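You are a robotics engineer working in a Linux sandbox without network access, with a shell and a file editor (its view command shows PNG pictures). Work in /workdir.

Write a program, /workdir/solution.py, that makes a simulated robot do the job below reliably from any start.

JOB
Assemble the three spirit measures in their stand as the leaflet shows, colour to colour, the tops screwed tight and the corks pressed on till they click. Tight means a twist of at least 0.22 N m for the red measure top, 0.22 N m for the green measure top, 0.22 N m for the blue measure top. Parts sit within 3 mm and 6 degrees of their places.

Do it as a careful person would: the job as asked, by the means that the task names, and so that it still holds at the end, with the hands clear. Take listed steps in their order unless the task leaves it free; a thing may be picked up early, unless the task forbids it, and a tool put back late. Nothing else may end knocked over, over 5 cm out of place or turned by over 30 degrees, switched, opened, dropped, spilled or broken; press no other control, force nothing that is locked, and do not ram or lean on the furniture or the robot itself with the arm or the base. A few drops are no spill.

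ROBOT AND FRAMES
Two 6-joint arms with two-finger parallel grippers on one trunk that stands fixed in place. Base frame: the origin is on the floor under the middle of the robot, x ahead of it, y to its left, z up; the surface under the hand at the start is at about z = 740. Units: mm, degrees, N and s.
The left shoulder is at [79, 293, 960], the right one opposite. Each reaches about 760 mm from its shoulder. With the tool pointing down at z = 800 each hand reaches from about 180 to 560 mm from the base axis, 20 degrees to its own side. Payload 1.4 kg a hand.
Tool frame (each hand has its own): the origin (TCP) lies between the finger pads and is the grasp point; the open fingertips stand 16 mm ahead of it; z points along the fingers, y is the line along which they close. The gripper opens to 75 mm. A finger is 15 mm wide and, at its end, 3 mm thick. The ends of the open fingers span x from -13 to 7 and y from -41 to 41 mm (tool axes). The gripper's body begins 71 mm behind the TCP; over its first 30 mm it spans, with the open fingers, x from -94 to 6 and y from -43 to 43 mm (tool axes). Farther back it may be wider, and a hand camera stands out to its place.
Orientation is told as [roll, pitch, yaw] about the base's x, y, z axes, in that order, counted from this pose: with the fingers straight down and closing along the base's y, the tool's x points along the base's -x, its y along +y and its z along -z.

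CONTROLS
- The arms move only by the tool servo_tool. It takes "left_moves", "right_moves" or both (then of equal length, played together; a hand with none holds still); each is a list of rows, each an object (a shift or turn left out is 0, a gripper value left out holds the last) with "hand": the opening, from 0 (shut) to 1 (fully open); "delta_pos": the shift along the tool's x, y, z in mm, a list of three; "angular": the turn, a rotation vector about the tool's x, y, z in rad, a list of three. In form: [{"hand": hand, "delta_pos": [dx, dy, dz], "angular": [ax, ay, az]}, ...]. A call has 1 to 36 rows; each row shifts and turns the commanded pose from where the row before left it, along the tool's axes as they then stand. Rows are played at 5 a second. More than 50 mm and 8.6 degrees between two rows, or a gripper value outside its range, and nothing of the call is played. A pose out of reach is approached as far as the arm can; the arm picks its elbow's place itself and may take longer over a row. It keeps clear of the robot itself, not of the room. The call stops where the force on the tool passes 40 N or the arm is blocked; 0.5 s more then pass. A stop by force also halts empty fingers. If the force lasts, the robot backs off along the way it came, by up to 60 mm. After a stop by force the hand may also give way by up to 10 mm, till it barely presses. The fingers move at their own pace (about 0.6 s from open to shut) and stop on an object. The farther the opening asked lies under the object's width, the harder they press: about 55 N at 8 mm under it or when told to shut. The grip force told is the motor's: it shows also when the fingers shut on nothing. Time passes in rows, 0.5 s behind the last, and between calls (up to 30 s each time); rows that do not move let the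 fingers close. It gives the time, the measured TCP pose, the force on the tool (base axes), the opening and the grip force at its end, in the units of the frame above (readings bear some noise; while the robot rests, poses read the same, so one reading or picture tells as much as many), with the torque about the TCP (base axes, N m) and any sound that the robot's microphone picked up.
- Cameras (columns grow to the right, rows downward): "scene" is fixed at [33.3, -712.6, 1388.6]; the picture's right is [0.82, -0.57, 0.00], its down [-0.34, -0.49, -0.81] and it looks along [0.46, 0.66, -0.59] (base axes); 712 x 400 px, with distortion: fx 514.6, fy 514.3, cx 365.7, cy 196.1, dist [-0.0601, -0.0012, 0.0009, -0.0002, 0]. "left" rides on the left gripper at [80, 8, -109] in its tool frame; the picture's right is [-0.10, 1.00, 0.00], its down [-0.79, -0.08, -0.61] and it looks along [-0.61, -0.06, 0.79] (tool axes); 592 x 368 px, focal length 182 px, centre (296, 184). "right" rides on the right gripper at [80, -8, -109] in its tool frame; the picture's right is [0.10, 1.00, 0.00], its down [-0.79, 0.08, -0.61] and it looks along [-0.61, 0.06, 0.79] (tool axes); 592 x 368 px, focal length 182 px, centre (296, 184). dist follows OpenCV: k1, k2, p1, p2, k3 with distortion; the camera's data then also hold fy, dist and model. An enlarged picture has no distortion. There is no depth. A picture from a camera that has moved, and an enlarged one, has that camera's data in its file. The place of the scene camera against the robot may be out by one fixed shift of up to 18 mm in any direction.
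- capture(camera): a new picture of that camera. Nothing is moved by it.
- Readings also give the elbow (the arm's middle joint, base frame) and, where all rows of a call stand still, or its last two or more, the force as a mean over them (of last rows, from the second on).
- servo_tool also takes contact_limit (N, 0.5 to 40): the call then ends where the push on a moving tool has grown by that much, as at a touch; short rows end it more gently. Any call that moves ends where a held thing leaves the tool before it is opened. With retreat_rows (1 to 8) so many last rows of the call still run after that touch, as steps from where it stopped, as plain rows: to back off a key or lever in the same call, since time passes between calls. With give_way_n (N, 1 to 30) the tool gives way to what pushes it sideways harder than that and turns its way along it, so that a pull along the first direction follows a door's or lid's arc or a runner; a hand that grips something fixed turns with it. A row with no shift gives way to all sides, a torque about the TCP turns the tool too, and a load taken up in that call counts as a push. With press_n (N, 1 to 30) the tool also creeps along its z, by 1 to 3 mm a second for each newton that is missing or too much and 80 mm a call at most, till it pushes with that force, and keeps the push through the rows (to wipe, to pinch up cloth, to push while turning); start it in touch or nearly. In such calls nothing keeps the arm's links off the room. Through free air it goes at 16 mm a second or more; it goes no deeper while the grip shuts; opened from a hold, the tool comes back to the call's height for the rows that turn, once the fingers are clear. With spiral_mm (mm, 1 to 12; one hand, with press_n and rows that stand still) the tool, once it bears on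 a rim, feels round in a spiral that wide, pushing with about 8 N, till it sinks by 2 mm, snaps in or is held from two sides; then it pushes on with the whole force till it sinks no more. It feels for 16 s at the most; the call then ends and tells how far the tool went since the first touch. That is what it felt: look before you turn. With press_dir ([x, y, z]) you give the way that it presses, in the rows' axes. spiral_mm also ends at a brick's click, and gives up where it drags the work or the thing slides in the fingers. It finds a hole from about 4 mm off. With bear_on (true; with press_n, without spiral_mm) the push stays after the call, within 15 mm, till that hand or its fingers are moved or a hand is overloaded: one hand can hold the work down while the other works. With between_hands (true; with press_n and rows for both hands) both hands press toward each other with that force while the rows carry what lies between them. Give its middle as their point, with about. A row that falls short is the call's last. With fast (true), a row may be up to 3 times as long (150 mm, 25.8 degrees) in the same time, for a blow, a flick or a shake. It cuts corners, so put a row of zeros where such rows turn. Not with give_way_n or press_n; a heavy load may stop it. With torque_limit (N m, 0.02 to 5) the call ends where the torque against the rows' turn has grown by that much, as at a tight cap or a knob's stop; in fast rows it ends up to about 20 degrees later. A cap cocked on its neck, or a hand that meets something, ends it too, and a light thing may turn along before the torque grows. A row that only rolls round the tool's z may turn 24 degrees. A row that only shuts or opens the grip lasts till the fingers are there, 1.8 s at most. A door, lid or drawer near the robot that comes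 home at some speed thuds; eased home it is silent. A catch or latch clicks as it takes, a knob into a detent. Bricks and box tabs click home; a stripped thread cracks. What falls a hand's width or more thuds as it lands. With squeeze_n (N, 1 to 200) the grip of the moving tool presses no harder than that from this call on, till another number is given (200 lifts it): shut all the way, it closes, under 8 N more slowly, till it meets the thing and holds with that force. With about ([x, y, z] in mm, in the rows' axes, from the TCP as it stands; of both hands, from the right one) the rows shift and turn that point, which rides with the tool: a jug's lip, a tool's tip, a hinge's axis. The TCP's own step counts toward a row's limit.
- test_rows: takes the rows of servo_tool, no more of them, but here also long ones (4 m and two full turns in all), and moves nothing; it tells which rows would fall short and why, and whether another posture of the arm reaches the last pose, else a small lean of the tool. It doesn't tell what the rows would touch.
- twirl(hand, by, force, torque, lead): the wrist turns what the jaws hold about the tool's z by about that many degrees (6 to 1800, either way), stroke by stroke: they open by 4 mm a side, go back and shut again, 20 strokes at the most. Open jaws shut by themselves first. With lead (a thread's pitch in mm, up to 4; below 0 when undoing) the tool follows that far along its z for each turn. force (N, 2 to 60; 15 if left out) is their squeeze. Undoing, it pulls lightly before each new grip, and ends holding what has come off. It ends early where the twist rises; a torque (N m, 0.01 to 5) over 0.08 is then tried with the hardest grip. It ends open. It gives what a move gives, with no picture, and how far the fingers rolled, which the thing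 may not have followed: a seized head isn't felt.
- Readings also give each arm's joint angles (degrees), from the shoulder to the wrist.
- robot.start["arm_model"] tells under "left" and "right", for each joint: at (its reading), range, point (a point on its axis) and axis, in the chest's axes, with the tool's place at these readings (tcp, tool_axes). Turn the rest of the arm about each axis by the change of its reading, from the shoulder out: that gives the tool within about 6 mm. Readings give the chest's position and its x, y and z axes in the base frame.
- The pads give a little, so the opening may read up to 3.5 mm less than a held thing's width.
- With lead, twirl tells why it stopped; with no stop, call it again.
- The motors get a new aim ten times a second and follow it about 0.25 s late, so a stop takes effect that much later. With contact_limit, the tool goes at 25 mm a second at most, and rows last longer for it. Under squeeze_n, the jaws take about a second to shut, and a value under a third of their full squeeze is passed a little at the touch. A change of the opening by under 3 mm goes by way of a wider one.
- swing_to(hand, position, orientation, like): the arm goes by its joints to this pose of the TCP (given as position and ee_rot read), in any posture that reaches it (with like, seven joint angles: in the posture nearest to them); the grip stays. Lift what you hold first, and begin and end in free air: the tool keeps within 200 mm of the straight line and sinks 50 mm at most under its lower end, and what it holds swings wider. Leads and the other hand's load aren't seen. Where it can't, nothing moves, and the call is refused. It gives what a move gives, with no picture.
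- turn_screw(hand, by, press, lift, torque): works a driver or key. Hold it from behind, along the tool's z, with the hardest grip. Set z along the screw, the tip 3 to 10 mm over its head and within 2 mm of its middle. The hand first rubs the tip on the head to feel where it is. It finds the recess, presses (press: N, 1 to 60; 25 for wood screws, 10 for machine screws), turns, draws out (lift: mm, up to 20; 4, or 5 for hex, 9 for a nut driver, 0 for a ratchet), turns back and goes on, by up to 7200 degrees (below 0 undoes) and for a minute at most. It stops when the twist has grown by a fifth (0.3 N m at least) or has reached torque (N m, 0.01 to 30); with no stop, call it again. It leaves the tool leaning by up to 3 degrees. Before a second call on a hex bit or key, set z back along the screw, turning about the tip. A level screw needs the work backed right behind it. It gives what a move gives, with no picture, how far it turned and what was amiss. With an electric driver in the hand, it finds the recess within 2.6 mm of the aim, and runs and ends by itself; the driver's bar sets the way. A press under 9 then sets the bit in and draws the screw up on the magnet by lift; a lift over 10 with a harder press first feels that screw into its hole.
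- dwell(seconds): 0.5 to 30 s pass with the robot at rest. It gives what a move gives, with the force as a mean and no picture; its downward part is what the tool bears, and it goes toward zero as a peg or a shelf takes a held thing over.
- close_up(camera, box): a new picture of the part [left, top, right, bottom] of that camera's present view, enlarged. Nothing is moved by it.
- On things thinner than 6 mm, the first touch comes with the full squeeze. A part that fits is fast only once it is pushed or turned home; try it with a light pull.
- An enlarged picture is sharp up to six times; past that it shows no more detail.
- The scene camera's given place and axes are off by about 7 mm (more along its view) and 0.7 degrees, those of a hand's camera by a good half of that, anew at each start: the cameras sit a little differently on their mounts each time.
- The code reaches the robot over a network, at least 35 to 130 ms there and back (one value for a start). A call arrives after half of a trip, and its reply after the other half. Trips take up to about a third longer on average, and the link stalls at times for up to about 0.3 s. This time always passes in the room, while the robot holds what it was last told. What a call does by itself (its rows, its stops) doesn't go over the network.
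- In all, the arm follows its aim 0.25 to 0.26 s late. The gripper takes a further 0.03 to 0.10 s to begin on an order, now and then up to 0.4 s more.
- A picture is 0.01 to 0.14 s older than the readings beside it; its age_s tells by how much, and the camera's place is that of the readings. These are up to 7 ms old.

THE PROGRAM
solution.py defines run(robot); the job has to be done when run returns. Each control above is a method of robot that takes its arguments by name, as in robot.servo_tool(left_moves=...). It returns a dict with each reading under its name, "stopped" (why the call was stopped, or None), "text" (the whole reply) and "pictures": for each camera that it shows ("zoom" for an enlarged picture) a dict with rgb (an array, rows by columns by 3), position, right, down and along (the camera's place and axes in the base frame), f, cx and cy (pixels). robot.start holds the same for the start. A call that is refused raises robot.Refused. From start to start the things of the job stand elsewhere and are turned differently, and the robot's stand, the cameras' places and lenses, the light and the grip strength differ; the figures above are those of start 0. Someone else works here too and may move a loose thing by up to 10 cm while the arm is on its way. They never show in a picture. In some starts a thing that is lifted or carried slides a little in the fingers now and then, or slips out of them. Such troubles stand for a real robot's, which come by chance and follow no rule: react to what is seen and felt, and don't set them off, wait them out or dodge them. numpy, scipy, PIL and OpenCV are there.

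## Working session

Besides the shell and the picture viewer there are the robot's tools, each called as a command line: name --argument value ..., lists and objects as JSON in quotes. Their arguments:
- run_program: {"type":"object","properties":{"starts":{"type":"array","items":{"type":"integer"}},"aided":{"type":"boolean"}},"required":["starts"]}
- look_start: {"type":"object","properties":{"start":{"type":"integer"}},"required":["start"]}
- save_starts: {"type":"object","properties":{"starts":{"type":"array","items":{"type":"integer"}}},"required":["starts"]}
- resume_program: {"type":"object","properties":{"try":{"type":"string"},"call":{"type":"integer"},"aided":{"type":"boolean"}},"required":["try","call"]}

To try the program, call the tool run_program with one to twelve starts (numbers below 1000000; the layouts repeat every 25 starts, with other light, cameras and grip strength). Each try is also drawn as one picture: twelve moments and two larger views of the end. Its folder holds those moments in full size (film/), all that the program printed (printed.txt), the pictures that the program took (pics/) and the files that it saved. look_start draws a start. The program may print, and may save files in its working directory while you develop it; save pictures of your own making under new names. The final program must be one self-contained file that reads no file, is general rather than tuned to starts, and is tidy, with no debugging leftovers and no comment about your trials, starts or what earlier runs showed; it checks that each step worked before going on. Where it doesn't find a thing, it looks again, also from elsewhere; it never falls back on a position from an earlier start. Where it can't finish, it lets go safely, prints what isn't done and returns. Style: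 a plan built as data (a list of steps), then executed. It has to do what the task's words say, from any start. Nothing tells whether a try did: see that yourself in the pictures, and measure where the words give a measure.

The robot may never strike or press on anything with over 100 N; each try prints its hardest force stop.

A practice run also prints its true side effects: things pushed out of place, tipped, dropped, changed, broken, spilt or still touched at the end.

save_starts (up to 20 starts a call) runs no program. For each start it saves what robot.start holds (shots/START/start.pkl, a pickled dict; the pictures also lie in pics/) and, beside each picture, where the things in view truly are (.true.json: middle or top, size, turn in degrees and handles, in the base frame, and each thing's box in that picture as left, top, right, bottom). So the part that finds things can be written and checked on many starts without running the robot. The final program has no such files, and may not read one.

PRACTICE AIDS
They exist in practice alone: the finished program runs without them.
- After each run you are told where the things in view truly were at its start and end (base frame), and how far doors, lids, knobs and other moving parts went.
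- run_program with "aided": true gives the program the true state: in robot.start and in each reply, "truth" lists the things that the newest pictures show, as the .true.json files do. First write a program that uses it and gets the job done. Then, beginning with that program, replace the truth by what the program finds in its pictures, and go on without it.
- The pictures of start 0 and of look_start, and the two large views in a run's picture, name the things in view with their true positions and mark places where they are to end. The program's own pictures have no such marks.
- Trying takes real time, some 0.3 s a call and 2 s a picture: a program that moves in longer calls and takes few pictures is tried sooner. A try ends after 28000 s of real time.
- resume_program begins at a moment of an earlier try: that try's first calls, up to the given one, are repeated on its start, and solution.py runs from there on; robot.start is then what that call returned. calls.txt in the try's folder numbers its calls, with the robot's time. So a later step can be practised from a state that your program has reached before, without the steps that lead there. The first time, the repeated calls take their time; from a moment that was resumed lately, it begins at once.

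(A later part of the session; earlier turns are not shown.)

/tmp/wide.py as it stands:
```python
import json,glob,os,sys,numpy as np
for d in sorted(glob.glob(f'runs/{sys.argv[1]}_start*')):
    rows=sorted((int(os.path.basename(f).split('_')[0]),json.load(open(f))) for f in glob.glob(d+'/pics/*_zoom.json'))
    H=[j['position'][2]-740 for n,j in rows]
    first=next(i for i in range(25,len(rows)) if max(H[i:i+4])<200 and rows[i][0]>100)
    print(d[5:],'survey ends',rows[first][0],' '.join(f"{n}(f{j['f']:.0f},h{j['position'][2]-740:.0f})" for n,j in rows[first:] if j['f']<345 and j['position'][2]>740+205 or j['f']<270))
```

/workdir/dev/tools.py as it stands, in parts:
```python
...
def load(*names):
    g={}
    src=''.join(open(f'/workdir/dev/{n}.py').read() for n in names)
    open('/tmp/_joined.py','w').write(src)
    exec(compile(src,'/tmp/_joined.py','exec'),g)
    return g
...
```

run_program --starts '[45,46,47,48,49,50,54,57,59,62,64,83]'

```text
start 45: the program ran to its end; ended at 2176 s after 1473 calls; force stops 0; side effects: none; picture: runs/035_start45/film.png
truly, at the start (base frame, mm): red measure body middle [646.0, 165.0, 781.0], turned -153.0 degrees; valve spool middle [474.0, 184.0, 750.0], turned 164.0 degrees; short sight glass middle [358.0, 291.0, 758.0], turned 48.0 degrees; green measure body middle [519.0, 309.0, 788.0], turned 26.0 degrees; valve spool middle [474.0, -363.0, 750.0], turned -124.0 degrees; medium sight glass middle [422.0, 64.0, 764.0], turned -25.0 degrees; blue measure body middle [239.0, 128.0, 797.0], turned 10.0 degrees; valve spool middle [437.0, -281.0, 750.0], turned -100.0 degrees; tall sight glass middle [360.0, 421.0, 774.0], turned 6.0 degrees; red measure top middle [564.0, -464.0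, 757.0], turned 176.0 degrees; red collared cork middle [627.0, -171.0, 754.0], turned 72.0 degrees; green measure top middle [310.0, -108.0, 757.0], turned 42.0 degrees; green collared cork middle [500.0, -253.0, 754.0], turned -4.0 degrees; blue measure top middle [478.0, -530.0, 757.0], turned 81.0 degrees; blue collared cork middle [628.0, -93.0, 754.0], turned 160.0 degrees
truly, at the end (base frame, mm): valve spool middle [550.0, 55.0, 803.0], turned 148.0 degrees; short sight glass middle [550.0, 55.0, 806.0], turned 16.0 degrees; green measure body middle [550.0, -40.0, 796.0], turned -92.0 degrees; valve spool middle [550.0, -40.0, 803.0], turned -91.0 degrees; medium sight glass middle [550.0, -40.0, 812.0], turned -60.0 degrees; blue measure body middle [550.0, -135.0, 805.0], turned -92.0 degrees; valve spool middle [550.0, -135.0, 803.0], turned -79.0 degrees; tall sight glass middle [550.0, -135.0, 822.0], turned -95.0 degrees; red measure top middle [550.0, 55.0, 841.0], turned -179.0 degrees; red collared cork middle [550.0, 55.0, 852.0], turned 43.0 degrees; green measure top middle [550.0, -40.0, 854.0], turned -16.0 degrees; green collared cork middle [550.0, -40.0, 865.0], turned -18.0 degrees; blue measure top middle [550.0, -135.0, 873.0], turned 130.0 degrees; blue collared cork middle [550.0, -135.0, 884.0], turned 133.0 degrees; pink pane middle [424.0, -828.0, 750.0], turned -54.0 degrees
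The red top is screwed down with 0.55 N m.
The green top is screwed down with 0.43 N m.
The blue top is screwed down with 0.94 N m.
The three measures are assembled.

start 46: the program ran to its end; ended at 2231 s after 1501 calls; force stops 0; side effects: none; picture: runs/035_start46/film.png
truly, at the start (base frame, mm): red measure body middle [635.0, -27.0, 781.0], turned -128.0 degrees; valve spool middle [410.0, 371.0, 750.0], turned 154.0 degrees; short sight glass middle [382.0, 291.0, 758.0], turned -12.0 degrees; green measure body middle [552.0, 403.0, 788.0], turned 80.0 degrees; valve spool middle [398.0, 126.0, 750.0], turned 127.0 degrees; medium sight glass middle [809.0, 343.0, 764.0], turned 37.0 degrees; blue measure body middle [299.0, 88.0, 797.0], turned -170.0 degrees; valve spool middle [450.0, -80.0, 750.0], turned 168.0 degrees; tall sight glass middle [515.0, 197.0, 774.0], turned 15.0 degrees; red measure top middle [448.0, -299.0, 757.0], turned -32.0 degrees; red collared cork middle [311.0, -409.0, 754.0], turned -89.0 degrees; green measure top middle [364.0, -119.0, 757.0], turned -93.0 degrees; green collared cork middle [514.0, -480.0, 754.0], turned 6.0 degrees; blue measure top middle [651.0, -288.0, 757.0], turned 160.0 degrees; blue collared cork middle [557.0, -298.0, 754.0], turned -79.0 degrees
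truly, at the end (base frame, mm): red measure body middle [550.0, 55.0, 789.0], turned -92.0 degrees; valve spool middle [550.0, 55.0, 803.0], turned 125.0 degrees; short sight glass middle [550.0, 55.0, 806.0], turned -39.0 degrees; green measure body middle [550.0, -40.0, 796.0], turned 88.0 degrees; valve spool middle [550.0, -40.0, 803.0], turned 102.0 degrees; medium sight glass middle [550.0, -39.0, 812.0], turned -34.0 degrees; blue measure body middle [550.0, -135.0, 805.0], turned 88.0 degrees; valve spool middle [549.0, -135.0, 803.0], turned 151.0 degrees; tall sight glass middle [550.0, -135.0, 822.0], turned -68.0 degrees; red measure top middle [550.0, 55.0, 841.0], turned -7.0 degrees; red collared cork middle [550.0, 55.0, 852.0], turned -6.0 degrees; green measure top middle [550.0, -40.0, 854.0], turned -143.0 degrees; green collared cork middle [550.0, -40.0, 865.0], turned 59.0 degrees; blue measure top middle [550.0, -135.0, 873.0], turned 148.0 degrees; blue collared cork middle [550.0, -135.0, 884.0], turned -62.0 degrees
The red top is screwed down with 0.55 N m.
The green top is screwed down with 0.51 N m.
The blue top is screwed down with 0.56 N m.
The three measures are assembled.

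start 47: the program ran to its end; ended at 2361 s after 1647 calls; force stops 0; side effects: none; picture: runs/035_start47/film.png
truly, at the start (base frame, mm): red measure body middle [356.0, 81.0, 781.0], turned 90.0 degrees; valve spool middle [408.0, 263.0, 750.0], turned -67.0 degrees; short sight glass middle [617.0, 90.0, 758.0], turned 165.0 degrees; green measure body middle [534.0, 300.0, 788.0], turned 36.0 degrees; valve spool middle [640.0, -258.0, 750.0], turned 34.0 degrees; medium sight glass middle [717.0, 157.0, 764.0], turned -126.0 degrees; blue measure body middle [544.0, 179.0, 797.0], turned 158.0 degrees; valve spool middle [318.0, -31.0, 750.0], turned 83.0 degrees; tall sight glass middle [685.0, 363.0, 774.0], turned -103.0 degrees; red measure top middle [636.0, -528.0, 757.0], turned 58.0 degrees; red collared cork middle [544.0, -496.0, 754.0], turned 112.0 degrees; green measure top middle [416.0, -267.0, 757.0], turned 31.0 degrees; green collared cork middle [432.0, -410.0, 754.0], turned -155.0 degrees; blue measure top middle [421.0, -103.0, 757.0], turned -91.0 degrees; blue collared cork middle [650.0, -164.0, 754.0], turned 51.0 degrees
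truly, at the end (base frame, mm): red measure body middle [550.0, 5.0, 789.0], turned 88.0 degrees; valve spool middle [550.0, 5.0, 803.0], turned -91.0 degrees; short sight glass middle [550.0, 5.0, 806.0], turned 142.0 degrees; green measure body middle [550.0, -90.0, 796.0], turned 88.0 degrees; valve spool middle [550.0, -184.0, 803.0], turned 45.0 degrees; medium sight glass middle [550.0, -90.0, 812.0], turned 178.0 degrees; blue measure body middle [550.0, -185.0, 805.0], turned 88.0 degrees; valve spool middle [550.0, -91.0, 803.0], turned 55.0 degrees; tall sight glass middle [550.0, -185.0, 822.0], turned -178.0 degrees; red measure top middle [550.0, 5.0, 841.0], turned 128.0 degrees; red collared cork middle [550.0, 5.0, 852.0], turned 169.0 degrees; green measure top middle [550.0, -90.0, 854.0], turned 42.0 degrees; green collared cork middle [550.0, -90.0, 865.0], turned -113.0 degrees; blue measure top middle [550.0, -185.0, 873.0], turned -103.0 degrees; blue collared cork middle [550.0, -185.0, 884.0], turned 9.0 degrees
The red top is screwed down with 1.05 N m.
The green top is screwed down with 0.47 N m.
The blue top is screwed down with 0.81 N m.
The three measures are assembled.

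start 48: the program ran to its end; ended at 2328 s after 1558 calls; force stops 0; side effects: none; picture: runs/035_start48/film.png
truly, at the start (base frame, mm): red measure body middle [355.0, -172.0, 781.0], turned -134.0 degrees; valve spool middle [663.0, 6.0, 750.0], turned -106.0 degrees; short sight glass middle [540.0, 279.0, 758.0], turned 169.0 degrees; green measure body middle [716.0, 280.0, 788.0], turned -69.0 degrees; valve spool middle [636.0, 119.0, 750.0], turned -58.0 degrees; medium sight glass middle [756.0, 165.0, 764.0], turned 95.0 degrees; blue measure body middle [448.0, 258.0, 797.0], turned 117.0 degrees; valve spool middle [677.0, -146.0, 750.0], turned 96.0 degrees; tall sight glass middle [528.0, 139.0, 774.0], turned -45.0 degrees; red measure top middle [322.0, -268.0, 757.0], turned 77.0 degrees; red collared cork middle [325.0, -369.0, 754.0], turned 175.0 degrees; green measure top middle [506.0, -527.0, 757.0], turned 33.0 degrees; green collared cork middle [456.0, -595.0, 754.0], turned -75.0 degrees; blue measure top middle [510.0, -396.0, 757.0], turned -119.0 degrees; blue collared cork middle [335.0, -88.0, 754.0], turned 144.0 degrees; scrap tray middle [510.0, 715.0, 753.0], turned -90.0 degrees
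truly, at the end (base frame, mm): red measure body middle [550.0, -45.0, 789.0], turned -92.0 degrees; valve spool middle [550.0, -140.0, 803.0], turned -146.0 degrees; green measure body middle [550.0, -140.0, 796.0], turned -92.0 degrees; medium sight glass middle [549.0, -140.0, 812.0], turned 21.0 degrees; blue measure body middle [550.0, -235.0, 805.0], turned 88.0 degrees; valve spool middle [550.0, -235.0, 803.0], turned 92.0 degrees; tall sight glass middle [551.0, -235.0, 822.0], turned -84.0 degrees; green measure top middle [550.0, -140.0, 854.0], turned 54.0 degrees; green collared cork middle [550.0, -140.0, 865.0], turned -24.0 degrees; blue measure top middle [550.0, -235.0, 873.0], turned -115.0 degrees; blue collared cork middle [550.0, -235.0, 884.0], turned 112.0 degrees; scrap tray middle [510.0, 715.0, 753.0], turned -90.0 degrees; cracked roller middle [350.0, 850.0, 748.0], turned 90.0 degrees
The red top is screwed down with 0.85 N m.
The green top is screwed down with 0.43 N m.
The blue top is screwed down with 0.47 N m.
The three measures are assembled.

start 49: the program ran to its end; ended at 2073 s after 1446 calls; force stops 0; side effects: none; picture: runs/035_start49/film.png
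truly, at the start (base frame, mm): red measure body middle [438.0, 273.0, 781.0], turned -36.0 degrees; valve spool middle [374.0, 62.0, 750.0], turned 56.0 degrees; short sight glass middle [591.0, 288.0, 758.0], turned -129.0 degrees; green measure body middle [487.0, 138.0, 788.0], turned -154.0 degrees; valve spool middle [518.0, -263.0, 750.0], turned -134.0 degrees; blue measure body middle [533.0, 501.0, 797.0], turned -86.0 degrees; valve spool middle [346.0, -299.0, 750.0], turned 9.0 degrees; tall sight glass middle [474.0, 410.0, 774.0], turned 3.0 degrees; red measure top middle [430.0, -338.0, 757.0], turned 60.0 degrees; red collared cork middle [317.0, -365.0, 754.0], turned -45.0 degrees; green measure top middle [413.0, -79.0, 757.0], turned 15.0 degrees; green collared cork middle [593.0, -495.0, 754.0], turned -37.0 degrees; blue measure top middle [618.0, -44.0, 757.0], turned 41.0 degrees; blue collared cork middle [518.0, -370.0, 754.0], turned 150.0 degrees
truly, at the end (base frame, mm): red measure body middle [550.0, 55.0, 789.0], turned -91.0 degrees; valve spool middle [550.0, 55.0, 803.0], turned 62.0 degrees; green measure body middle [550.0, -40.0, 796.0], turned -92.0 degrees; valve spool middle [550.0, -135.0, 803.0], turned -125.0 degrees; blue measure body middle [550.0, -135.0, 805.0], turned -92.0 degrees; tall sight glass middle [550.0, -135.0, 822.0], turned -101.0 degrees; red measure top middle [550.0, 55.0, 841.0], turned 87.0 degrees; red collared cork middle [550.0, 55.0, 852.0], turned 60.0 degrees; green measure top middle [550.0, -40.0, 854.0], turned -26.0 degrees; blue measure top middle [550.0, -135.0, 873.0], turned -62.0 degrees; blue collared cork middle [550.0, -135.0, 884.0], turned 172.0 degrees; pink pane middle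 [424.0, -828.0, 750.0], turned -54.0 degrees
The red top is screwed down with 0.51 N m.
The green top is screwed down with 0.45 N m.
The blue top is screwed down with 0.44 N m.
The three measures are assembled.

start 50: the program ran to its end; ended at 2094 s after 1490 calls; force stops 0; side effects: none; picture: runs/035_start50/film.png
truly, at the start (base frame, mm): red measure body middle [551.0, 147.0, 781.0], turned 62.0 degrees; valve spool middle [398.0, -37.0, 750.0], turned -161.0 degrees; short sight glass middle [299.0, 213.0, 758.0], turned 167.0 degrees; green measure body middle [444.0, 307.0, 788.0], turned 127.0 degrees; valve spool middle [434.0, 190.0, 750.0], turned 124.0 degrees; medium sight glass middle [321.0, -67.0, 764.0], turned -39.0 degrees; blue measure body middle [592.0, 253.0, 797.0], turned -84.0 degrees; valve spool middle [634.0, 13.0, 750.0], turned -103.0 degrees; tall sight glass middle [621.0, -103.0, 774.0], turned 26.0 degrees; red measure top middle [507.0, -350.0, 757.0], turned 80.0 degrees; red collared cork middle [673.0, -212.0, 754.0], turned 45.0 degrees; green measure top middle [583.0, -461.0, 757.0], turned 41.0 degrees; green collared cork middle [622.0, -297.0, 754.0], turned 148.0 degrees; blue measure top middle [396.0, -251.0, 757.0], turned -26.0 degrees; blue collared cork middle [274.0, -191.0, 754.0], turned -133.0 degrees
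truly, at the end (base frame, mm): red measure body middle [550.0, -45.0, 789.0], turned 88.0 degrees; valve spool middle [550.0, -140.0, 803.0], turned 169.0 degrees; short sight glass middle [550.0, -45.0, 806.0], turned 120.0 degrees; green measure body middle [550.0, -140.0, 796.0], turned 88.0 degrees; valve spool middle [550.0, -45.0, 803.0], turned 119.0 degrees; medium sight glass middle [550.0, -140.0, 812.0], turned -68.0 degrees; blue measure body middle [550.0, -235.0, 805.0], turned -92.0 degrees; valve spool middle [550.0, -235.0, 803.0], turned -104.0 degrees; tall sight glass middle [550.0, -234.0, 822.0], turned 9.0 degrees; red measure top middle [550.0, -45.0, 841.0], turned 166.0 degrees; green measure top middle [550.0, -140.0, 854.0], turned 53.0 degrees; green collared cork middle [550.0, -140.0, 865.0], turned 179.0 degrees; blue measure top middle [550.0, -235.0, 873.0], turned -52.0 degrees; blue collared cork middle [550.0, -235.0, 884.0], turned 174.0 degrees; scrap tray middle [510.0, 715.0, 753.0], turned -90.0 degrees
The red top is screwed down with 0.43 N m.
The green top is screwed down with 0.42 N m.
The blue top is screwed down with 0.53 N m.
The three measures are assembled.

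start 54: the program ran to its end; ended at 2167 s after 1477 calls; force stops 0; side effects: none; picture: runs/035_start54/film.png
truly, at the start (base frame, mm): red measure body middle [627.0, 93.0, 781.0], turned 127.0 degrees; valve spool middle [669.0, -15.0, 750.0], turned 59.0 degrees; short sight glass middle [615.0, 223.0, 758.0], turned -180.0 degrees; green measure body middle [483.0, 394.0, 788.0], turned 130.0 degrees; valve spool middle [471.0, 46.0, 750.0], turned 142.0 degrees; medium sight glass middle [301.0, -99.0, 764.0], turned 23.0 degrees; blue measure body middle [400.0, 239.0, 797.0], turned 144.0 degrees; valve spool middle [628.0, -87.0, 750.0], turned -165.0 degrees; tall sight glass middle [460.0, 152.0, 774.0], turned 61.0 degrees; red measure top middle [501.0, -331.0, 757.0], turned 9.0 degrees; red collared cork middle [737.0, -369.0, 754.0], turned -118.0 degrees; green measure top middle [444.0, -521.0, 757.0], turned -130.0 degrees; green collared cork middle [364.0, -114.0, 754.0], turned 5.0 degrees; blue measure top middle [601.0, -446.0, 757.0], turned 156.0 degrees; blue collared cork middle [355.0, -217.0, 754.0], turned 151.0 degrees
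truly, at the end (base frame, mm): red measure body middle [550.0, 6.0, 789.0], turned 88.0 degrees; valve spool middle [550.0, -90.0, 803.0], turned 35.0 degrees; short sight glass middle [550.0, 6.0, 806.0], turned 149.0 degrees; green measure body middle [550.0, -90.0, 796.0], turned 88.0 degrees; valve spool middle [550.0, 6.0, 803.0], turned 109.0 degrees; medium sight glass middle [550.0, -90.0, 812.0], turned -93.0 degrees; blue measure body middle [550.0, -185.0, 805.0], turned 89.0 degrees; valve spool middle [550.0, -185.0, 803.0], turned -167.0 degrees; tall sight glass middle [550.0, -185.0, 822.0], turned 21.0 degrees; red measure top middle [550.0, 6.0, 841.0], turned 17.0 degrees; red collared cork middle [550.0, 6.0, 852.0], turned -62.0 degrees; green measure top middle [550.0, -90.0, 854.0], turned -114.0 degrees; green collared cork middle [550.0, -90.0, 865.0], turned -3.0 degrees; blue measure top middle [550.0, -185.0, 873.0], turned -174.0 degrees; blue collared cork middle [550.0, -185.0, 884.0], turned 151.0 degrees
The red top is screwed down with 0.99 N m.
The green top is screwed down with 0.49 N m.
The blue top is screwed down with 0.94 N m.
The three measures are assembled.

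start 57: the program ran to its end; ended at 2283 s after 1511 calls; force stops 0; side effects: none; picture: runs/035_start57/film.png
truly, at the start (base frame, mm): red measure body middle [398.0, 134.0, 781.0], turned 102.0 degrees; valve spool middle [503.0, 194.0, 750.0], turned 23.0 degrees; short sight glass middle [459.0, -48.0, 758.0], turned -45.0 degrees; green measure body middle [761.0, 261.0, 788.0], turned -165.0 degrees; valve spool middle [446.0, -167.0, 750.0], turned 136.0 degrees; medium sight glass middle [383.0, -71.0, 764.0], turned -114.0 degrees; blue measure body middle [580.0, 166.0, 797.0], turned 171.0 degrees; valve spool middle [667.0, -216.0, 750.0], turned -79.0 degrees; tall sight glass middle [568.0, 293.0, 774.0], turned -82.0 degrees; red measure top middle [482.0, -525.0, 757.0], turned 178.0 degrees; red collared cork middle [386.0, -233.0, 754.0], turned 116.0 degrees; green measure top middle [544.0, -337.0, 757.0], turned 4.0 degrees; green collared cork middle [614.0, -142.0, 754.0], turned -82.0 degrees; blue measure top middle [460.0, -266.0, 757.0], turned -67.0 degrees; blue collared cork middle [603.0, -22.0, 754.0], turned 135.0 degrees
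truly, at the end (base frame, mm): red measure body middle [550.0, 5.0, 789.0], turned 88.0 degrees; valve spool middle [550.0, 4.0, 803.0], turned 6.0 degrees; short sight glass middle [550.0, 4.0, 806.0], turned -17.0 degrees; green measure body middle [550.0, -90.0, 796.0], turned 88.0 degrees; valve spool middle [550.0, -89.0, 803.0], turned 133.0 degrees; medium sight glass middle [550.0, -90.0, 812.0], turned -143.0 degrees; blue measure body middle [550.0, -186.0, 805.0], turned 88.0 degrees; valve spool middle [551.0, -186.0, 803.0], turned -73.0 degrees; tall sight glass middle [551.0, -185.0, 822.0], turned -149.0 degrees; red collared cork middle [550.0, 5.0, 852.0], turned 131.0 degrees; green measure top middle [550.0, -90.0, 854.0], turned -13.0 degrees; green collared cork middle [550.0, -90.0, 865.0], turned -59.0 degrees; blue measure top middle [550.0, -186.0, 873.0], turned -82.0 degrees; blue collared cork middle [550.0, -186.0, 884.0], turned 59.0 degrees; scrap tray middle [510.0, 765.0, 753.0], turned -90.0 degrees
The red top is screwed down with 0.42 N m.
The green top is screwed down with 0.47 N m.
The blue top is screwed down with 0.45 N m.
The three measures are assembled.

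start 59: the program ran to its end; ended at 2294 s after 1574 calls; force stops 0; side effects: none; picture: runs/035_start59/film.png
truly, at the start (base frame, mm): red measure body middle [472.0, 235.0, 781.0], turned 111.0 degrees; valve spool middle [392.0, 136.0, 750.0], turned -88.0 degrees; short sight glass middle [457.0, 495.0, 758.0], turned -41.0 degrees; green measure body middle [555.0, 416.0, 788.0], turned -17.0 degrees; valve spool middle [333.0, -234.0, 750.0], turned -11.0 degrees; medium sight glass middle [432.0, 343.0, 764.0], turned 123.0 degrees; blue measure body middle [432.0, -8.0, 797.0], turned 27.0 degrees; valve spool middle [617.0, 92.0, 750.0], turned 119.0 degrees; tall sight glass middle [571.0, 216.0, 774.0], turned 1.0 degrees; red measure top middle [661.0, -382.0, 757.0], turned 168.0 degrees; red collared cork middle [382.0, -153.0, 754.0], turned 145.0 degrees; green measure top middle [250.0, -312.0, 757.0], turned -43.0 degrees; green collared cork middle [421.0, -245.0, 754.0], turned 91.0 degrees; blue measure top middle [631.0, -98.0, 757.0], turned -178.0 degrees; blue collared cork middle [541.0, -279.0, 754.0], turned -172.0 degrees; scrap tray middle [510.0, 865.0, 753.0], turned -90.0 degrees
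truly, at the end (base frame, mm): red measure body middle [550.0, 105.0, 789.0], turned 88.0 degrees; valve spool middle [550.0, 105.0, 803.0], turned -87.0 degrees; short sight glass middle [550.0, 104.0, 806.0], turned -108.0 degrees; green measure body middle [550.0, 10.0, 796.0], turned -92.0 degrees; valve spool middle [550.0, -84.0, 803.0], turned -2.0 degrees; medium sight glass middle [549.0, 10.0, 812.0], turned 75.0 degrees; blue measure body middle [550.0, -85.0, 805.0], turned 88.0 degrees; valve spool middle [550.0, 11.0, 803.0], turned 68.0 degrees; tall sight glass middle [550.0, -85.0, 822.0], turned -54.0 degrees; red measure top middle [550.0, 105.0, 841.0], turned -123.0 degrees; red collared cork middle [550.0, 105.0, 852.0], turned 177.0 degrees; green measure top middle [550.0, 10.0, 854.0], turned -3.0 degrees; green collared cork middle [550.0, 10.0, 865.0], turned 109.0 degrees; blue measure top middle [550.0, -85.0, 873.0], turned 176.0 degrees; blue collared cork middle [550.0, -85.0, 884.0], turned -153.0 degrees; pink pane middle [424.0, -778.0, 750.0], turned -54.0 degrees
The red top is screwed down with 0.46 N m.
The green top is screwed down with 0.48 N m.
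The blue top is screwed down with 0.46 N m.
The three measures are assembled.

start 62: the program ran to its end; ended at 2182 s after 1424 calls; force stops 0; side effects: none; picture: runs/035_start62/film.png
truly, at the start (base frame, mm): red measure body middle [536.0, 465.0, 781.0], turned -67.0 degrees; valve spool middle [493.0, 231.0, 750.0], turned 91.0 degrees; short sight glass middle [659.0, 162.0, 758.0], turned 65.0 degrees; green measure body middle [446.0, 369.0, 788.0], turned 166.0 degrees; valve spool middle [541.0, -204.0, 750.0], turned -49.0 degrees; medium sight glass middle [281.0, 174.0, 764.0], turned 5.0 degrees; blue measure body middle [548.0, 307.0, 797.0], turned -152.0 degrees; valve spool middle [619.0, -179.0, 750.0], turned -12.0 degrees; tall sight glass middle [374.0, 291.0, 774.0], turned -102.0 degrees; red measure top middle [507.0, -325.0, 757.0], turned -129.0 degrees; red collared cork middle [428.0, -118.0, 754.0], turned 9.0 degrees; green measure top middle [383.0, 23.0, 757.0], turned 112.0 degrees; green collared cork middle [748.0, -410.0, 754.0], turned -30.0 degrees; blue measure top middle [668.0, -313.0, 757.0], turned -147.0 degrees; blue collared cork middle [346.0, -339.0, 754.0], turned -116.0 degrees; pink pane middle [424.0, -728.0, 750.0], turned -54.0 degrees
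truly, at the end (base frame, mm): red measure body middle [550.0, 155.0, 789.0], turned -92.0 degrees; valve spool middle [551.0, 155.0, 803.0], turned 127.0 degrees; short sight glass middle [550.0, 155.0, 806.0], turned 78.0 degrees; green measure body middle [550.0, 60.0, 796.0], turned 88.0 degrees; valve spool middle [550.0, 60.0, 803.0], turned -46.0 degrees; medium sight glass middle [550.0, 60.0, 812.0], turned 38.0 degrees; blue measure body middle [550.0, -35.0, 805.0], turned -92.0 degrees; valve spool middle [550.0, -34.0, 803.0], turned 2.0 degrees; tall sight glass middle [550.0, -35.0, 822.0], turned -142.0 degrees; red measure top middle [550.0, 155.0, 841.0], turned -68.0 degrees; red collared cork middle [550.0, 155.0, 852.0], turned 46.0 degrees; green measure top middle [550.0, 60.0, 854.0], turned 110.0 degrees; green collared cork middle [550.0, 60.0, 865.0], turned 32.0 degrees; blue measure top middle [550.0, -35.0, 873.0], turned -135.0 degrees; blue collared cork middle [550.0, -35.0, 884.0], turned -55.0 degrees; pink pane middle [424.0, -728.0, 750.0], turned -54.0 degrees
The red top is screwed down with 0.48 N m.
The green top is screwed down with 0.44 N m.
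The blue top is screwed down with 0.49 N m.
The three measures are assembled.

start 64: the program ran to its end; ended at 2227 s after 1503 calls; force stops 0; side effects: none; picture: runs/035_start64/film.png
truly, at the start (base frame, mm): red measure body middle [484.0, 318.0, 781.0], turned 165.0 degrees; valve spool middle [451.0, -57.0, 750.0], turned -58.0 degrees; short sight glass middle [283.0, 134.0, 758.0], turned 99.0 degrees; green measure body middle [577.0, 319.0, 788.0], turned -46.0 degrees; valve spool middle [245.0, 285.0, 750.0], turned 11.0 degrees; medium sight glass middle [632.0, 170.0, 764.0], turned -102.0 degrees; blue measure body middle [369.0, 29.0, 797.0], turned 94.0 degrees; valve spool middle [400.0, -275.0, 750.0], turned 173.0 degrees; tall sight glass middle [565.0, 224.0, 774.0], turned -169.0 degrees; red measure top middle [372.0, -425.0, 757.0], turned 106.0 degrees; red collared cork middle [629.0, -125.0, 754.0], turned 102.0 degrees; green measure top middle [382.0, -116.0, 757.0], turned 142.0 degrees; green collared cork middle [597.0, -378.0, 754.0], turned -159.0 degrees; blue measure top middle [645.0, -9.0, 757.0], turned -151.0 degrees; blue collared cork middle [454.0, -360.0, 754.0], turned -97.0 degrees
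truly, at the end (base frame, mm): red measure body middle [550.0, 105.0, 789.0], turned 89.0 degrees; valve spool middle [550.0, 11.0, 803.0], turned -47.0 degrees; short sight glass middle [550.0, 104.0, 806.0], turned 133.0 degrees; green measure body middle [550.0, 10.0, 796.0], turned -92.0 degrees; valve spool middle [550.0, 104.0, 803.0], turned 60.0 degrees; medium sight glass middle [550.0, 11.0, 812.0], turned -154.0 degrees; blue measure body middle [550.0, -85.0, 805.0], turned 88.0 degrees; valve spool middle [550.0, -86.0, 803.0], turned -168.0 degrees; tall sight glass middle [550.0, -85.0, 822.0], turned 158.0 degrees; red measure top middle [550.0, 105.0, 841.0], turned 132.0 degrees; green measure top middle [550.0, 10.0, 854.0], turned 161.0 degrees; green collared cork middle [550.0, 10.0, 865.0], turned -123.0 degrees; blue measure top middle [550.0, -85.0, 873.0], turned -158.0 degrees; blue collared cork middle [550.0, -85.0, 884.0], turned -68.0 degrees; pink pane middle [424.0, -778.0, 750.0], turned -54.0 degrees
The red top is screwed down with 0.42 N m.
The green top is screwed down with 0.43 N m.
The blue top is screwed down with 0.42 N m.
The three measures are assembled.

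start 83: the program ran to its end; ended at 2008 s after 1364 calls; force stops 0; side effects: none; picture: runs/035_start83/film.png
truly, at the start (base frame, mm): red measure body middle [697.0, 389.0, 781.0], turned -118.0 degrees; valve spool middle [652.0, 69.0, 750.0], turned 151.0 degrees; short sight glass middle [473.0, 217.0, 758.0], turned 91.0 degrees; green measure body middle [320.0, 464.0, 788.0], turned -86.0 degrees; valve spool middle [394.0, 339.0, 750.0], turned -83.0 degrees; medium sight glass middle [413.0, 400.0, 764.0], turned -151.0 degrees; blue measure body middle [487.0, 319.0, 797.0], turned -41.0 degrees; valve spool middle [447.0, 25.0, 750.0], turned 172.0 degrees; tall sight glass middle [325.0, 129.0, 774.0], turned -58.0 degrees; red measure top middle [613.0, -188.0, 757.0], turned -47.0 degrees; red collared cork middle [424.0, 134.0, 754.0], turned -101.0 degrees; green measure top middle [484.0, -367.0, 757.0], turned 13.0 degrees; green collared cork middle [384.0, -190.0, 754.0], turned -95.0 degrees; blue measure top middle [449.0, -72.0, 757.0], turned -28.0 degrees; blue collared cork middle [460.0, -266.0, 754.0], turned 170.0 degrees; pink pane middle [424.0, -728.0, 750.0], turned -54.0 degrees
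truly, at the end (base frame, mm): red measure body middle [550.0, 155.0, 789.0], turned -91.0 degrees; valve spool middle [550.0, -34.0, 803.0], turned 106.0 degrees; short sight glass middle [550.0, 155.0, 806.0], turned 97.0 degrees; green measure body middle [550.0, 60.0, 796.0], turned -91.0 degrees; valve spool middle [550.0, 154.0, 803.0], turned -159.0 degrees; medium sight glass middle [550.0, 61.0, 812.0], turned 162.0 degrees; blue measure body middle [550.0, -35.0, 805.0], turned -92.0 degrees; valve spool middle [550.0, 60.0, 803.0], turned -158.0 degrees; tall sight glass middle [550.0, -34.0, 822.0], turned -90.0 degrees; red measure top middle [550.0, 155.0, 841.0], turned 12.0 degrees; red collared cork middle [550.0, 155.0, 852.0], turned -91.0 degrees; green measure top middle [550.0, 60.0, 854.0], turned 51.0 degrees; green collared cork middle [550.0, 60.0, 865.0], turned -72.0 degrees; blue measure top middle [550.0, -35.0, 873.0], turned -47.0 degrees; blue collared cork middle [550.0, -35.0, 884.0], turned -166.0 degrees; pink pane middle [424.0, -728.0, 750.0], turned -54.0 degrees
The red top is screwed down with 0.44 N m.
The green top is screwed down with 0.53 N m.
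The blue top is screwed down with 0.50 N m.
The three measures are assembled.
```

```bash
cd /workdir; cat > /tmp/endm.py <<'E'
import glob,os,cv2,sys,numpy as np
run=sys.argv[1]; rows=[]
for s in sys.argv[2:]:
    N=sorted(int(os.path.basename(f).split('_')[0]) for f in glob.glob(f'runs/{run}_start{s}/pics/*_zoom.png'))
    last=N[-12:]; pick=[last[i] for i in (0,2,4,6,8,10)]
    row=[]
    for n in pick:
        im=cv2.resize(cv2.imread(f'runs/{run}_start{s}/pics/{n:03d}_zoom.png'),(290,180),interpolation=cv2.INTER_AREA)
        cv2.putText(im,f'{s}:{n}',(3,14),0,0.5,(0,255,255),1); row.append(im)
    rows.append(np.hstack(row))
cv2.imwrite('pics/endm.png',np.vstack(rows))
E
python3 /tmp/endm.py 035 45 48 49 50 57 64; python3 /tmp/wide.py 035
python3 - <<'E'
import json,glob,os
for d in sorted(glob.glob('runs/035_start*')):
    rows=sorted((int(os.path.basename(f).split('_')[0]),json.load(open(f))) for f in glob.glob(d+'/pics/*_zoom.json'))
    H=[j['position'][2]-740 for n,j in rows]
    first=next(i for i in range(25,len(rows)) if max(H[i:i+4])<200 and rows[i][0]>100)
    print(d[5:],[n for n,j in rows[first:-12] if j['position'][2]>985], [os.path.basename(f) for f in glob.glob(d+'/pics/*.png') if 'zoom' not in f and int(os.path.basename(f).split('_')[0])>rows[first][0]][:8])
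E
```

```text
035_start45 survey ends 175 
035_start46 survey ends 158 
035_start47 survey ends 238 
035_start48 survey ends 156 778(f300,h312)
035_start49 survey ends 163 
035_start50 survey ends 164 
035_start54 survey ends 164 
035_start57 survey ends 161 
035_start59 survey ends 165 672(f337,h286)
035_start62 survey ends 176 
035_start64 survey ends 236 
035_start83 survey ends 168 
035_start45 [647, 648, 649] []
035_start46 [700, 701, 702, 1505, 1506] []
035_start47 [780, 781, 782, 1353, 1354] []
035_start48 [319, 778, 779, 1260, 1261, 1262, 1263, 1289, 1290, 1573, 1574, 1580, 1581, 1587, 1588, 1590, 1591] []
035_start49 [651, 652, 653, 1463, 1464, 1470, 1471] []
035_start50 [649, 650, 651, 1212, 1213, 1508, 1509, 1518, 1519] []
035_start54 [1190, 1191, 1499, 1500, 1505, 1506] []
035_start57 [591, 592, 735, 736, 737, 1245, 1246, 1527, 1528, 1533, 1534] []
035_start59 [672, 673, 674, 677, 678] []
035_start62 [649, 650] []
035_start64 [1518, 1519] []
035_start83 [584, 585, 586] []
```

View /workdir/pics/endm.png

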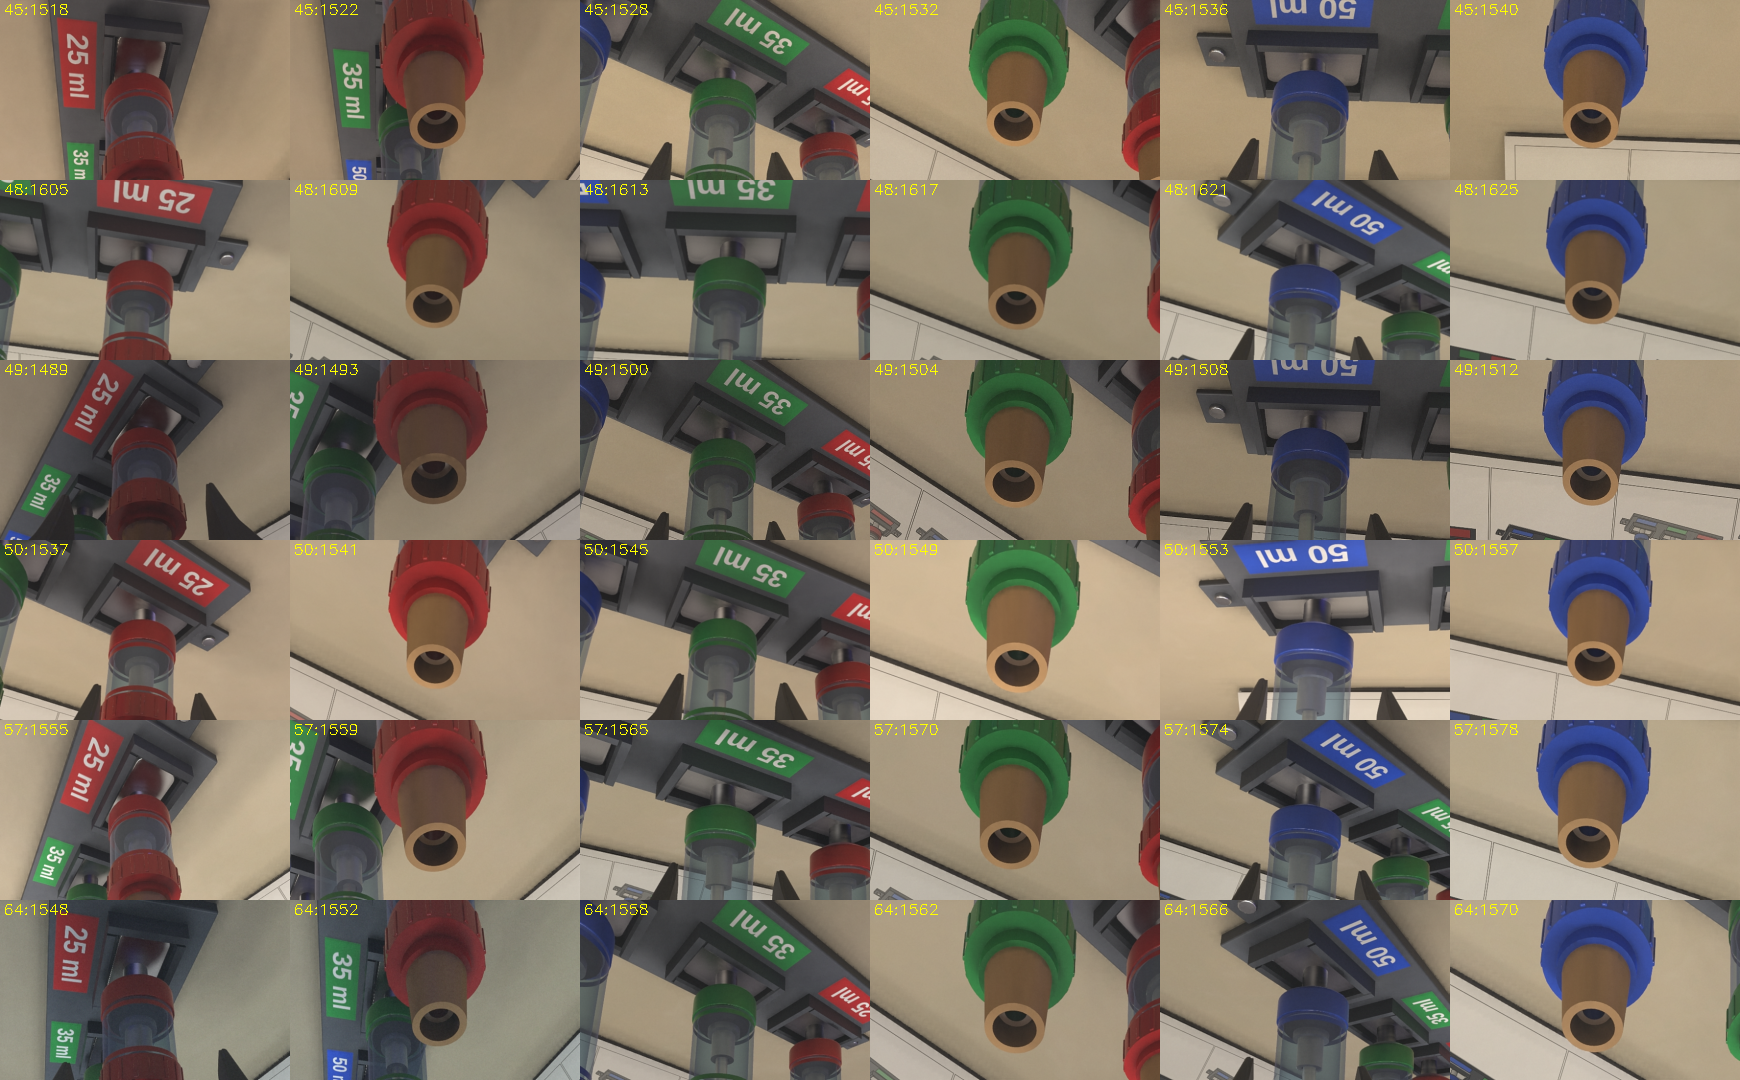

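```bash
cd /workdir; cat > /tmp/ev2.py <<'E'
import glob,os,cv2,sys,numpy as np
run=sys.argv[1]; rows=[]
for a in sys.argv[2:]:
    s,a=a.split(':'); a=int(a)
    N=sorted(int(os.path.basename(f).split('_')[0]) for f in glob.glob(f'runs/{run}_start{s}/pics/*_zoom.png'))
    i=N.index(a); row=[]
    for n in N[i-3:i+5]:
        im=cv2.resize(cv2.imread(f'runs/{run}_start{s}/pics/{n:03d}_zoom.png'),(230,143),interpolation=cv2.INTER_AREA)
        cv2.putText(im,f'{s}:{n}',(3,14),0,0.5,(0,255,255),1); row.append(im)
    rows.append(np.hstack(row))
cv2.imwrite('pics/ev.png',np.vstack(rows))
E
python3 /tmp/ev2.py 035 48:778 59:672 57:591 48:319 48:1260 47:780 47:1353
python3 - <<'E'
import json,glob,os,numpy as np
# pictures with a wide field after the survey (searches, or second looks at a held part)
for d in sorted(glob.glob('runs/035_start*')):
    rows=sorted((int(os.path.basename(f).split('_')[0]),json.load(open(f))) for f in glob.glob(d+'/pics/*_zoom.json'))
    H=[j['position'][2]-740 for n,j in rows]
    first=next(i for i in range(25,len(rows)) if max(H[i:i+4])<200 and rows[i][0]>100)
    print(d[5:],len(rows)-first,[(n,int(j['f'])) for n,j in rows[first:] if j['f']<300])
E
```

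```text
035_start45 412 []
035_start46 434 []
035_start47 425 []
035_start48 425 [(778, 299)]
035_start49 411 []
035_start50 425 []
035_start54 406 []
035_start57 416 []
035_start59 441 []
035_start62 397 []
035_start64 402 []
035_start83 390 []
```

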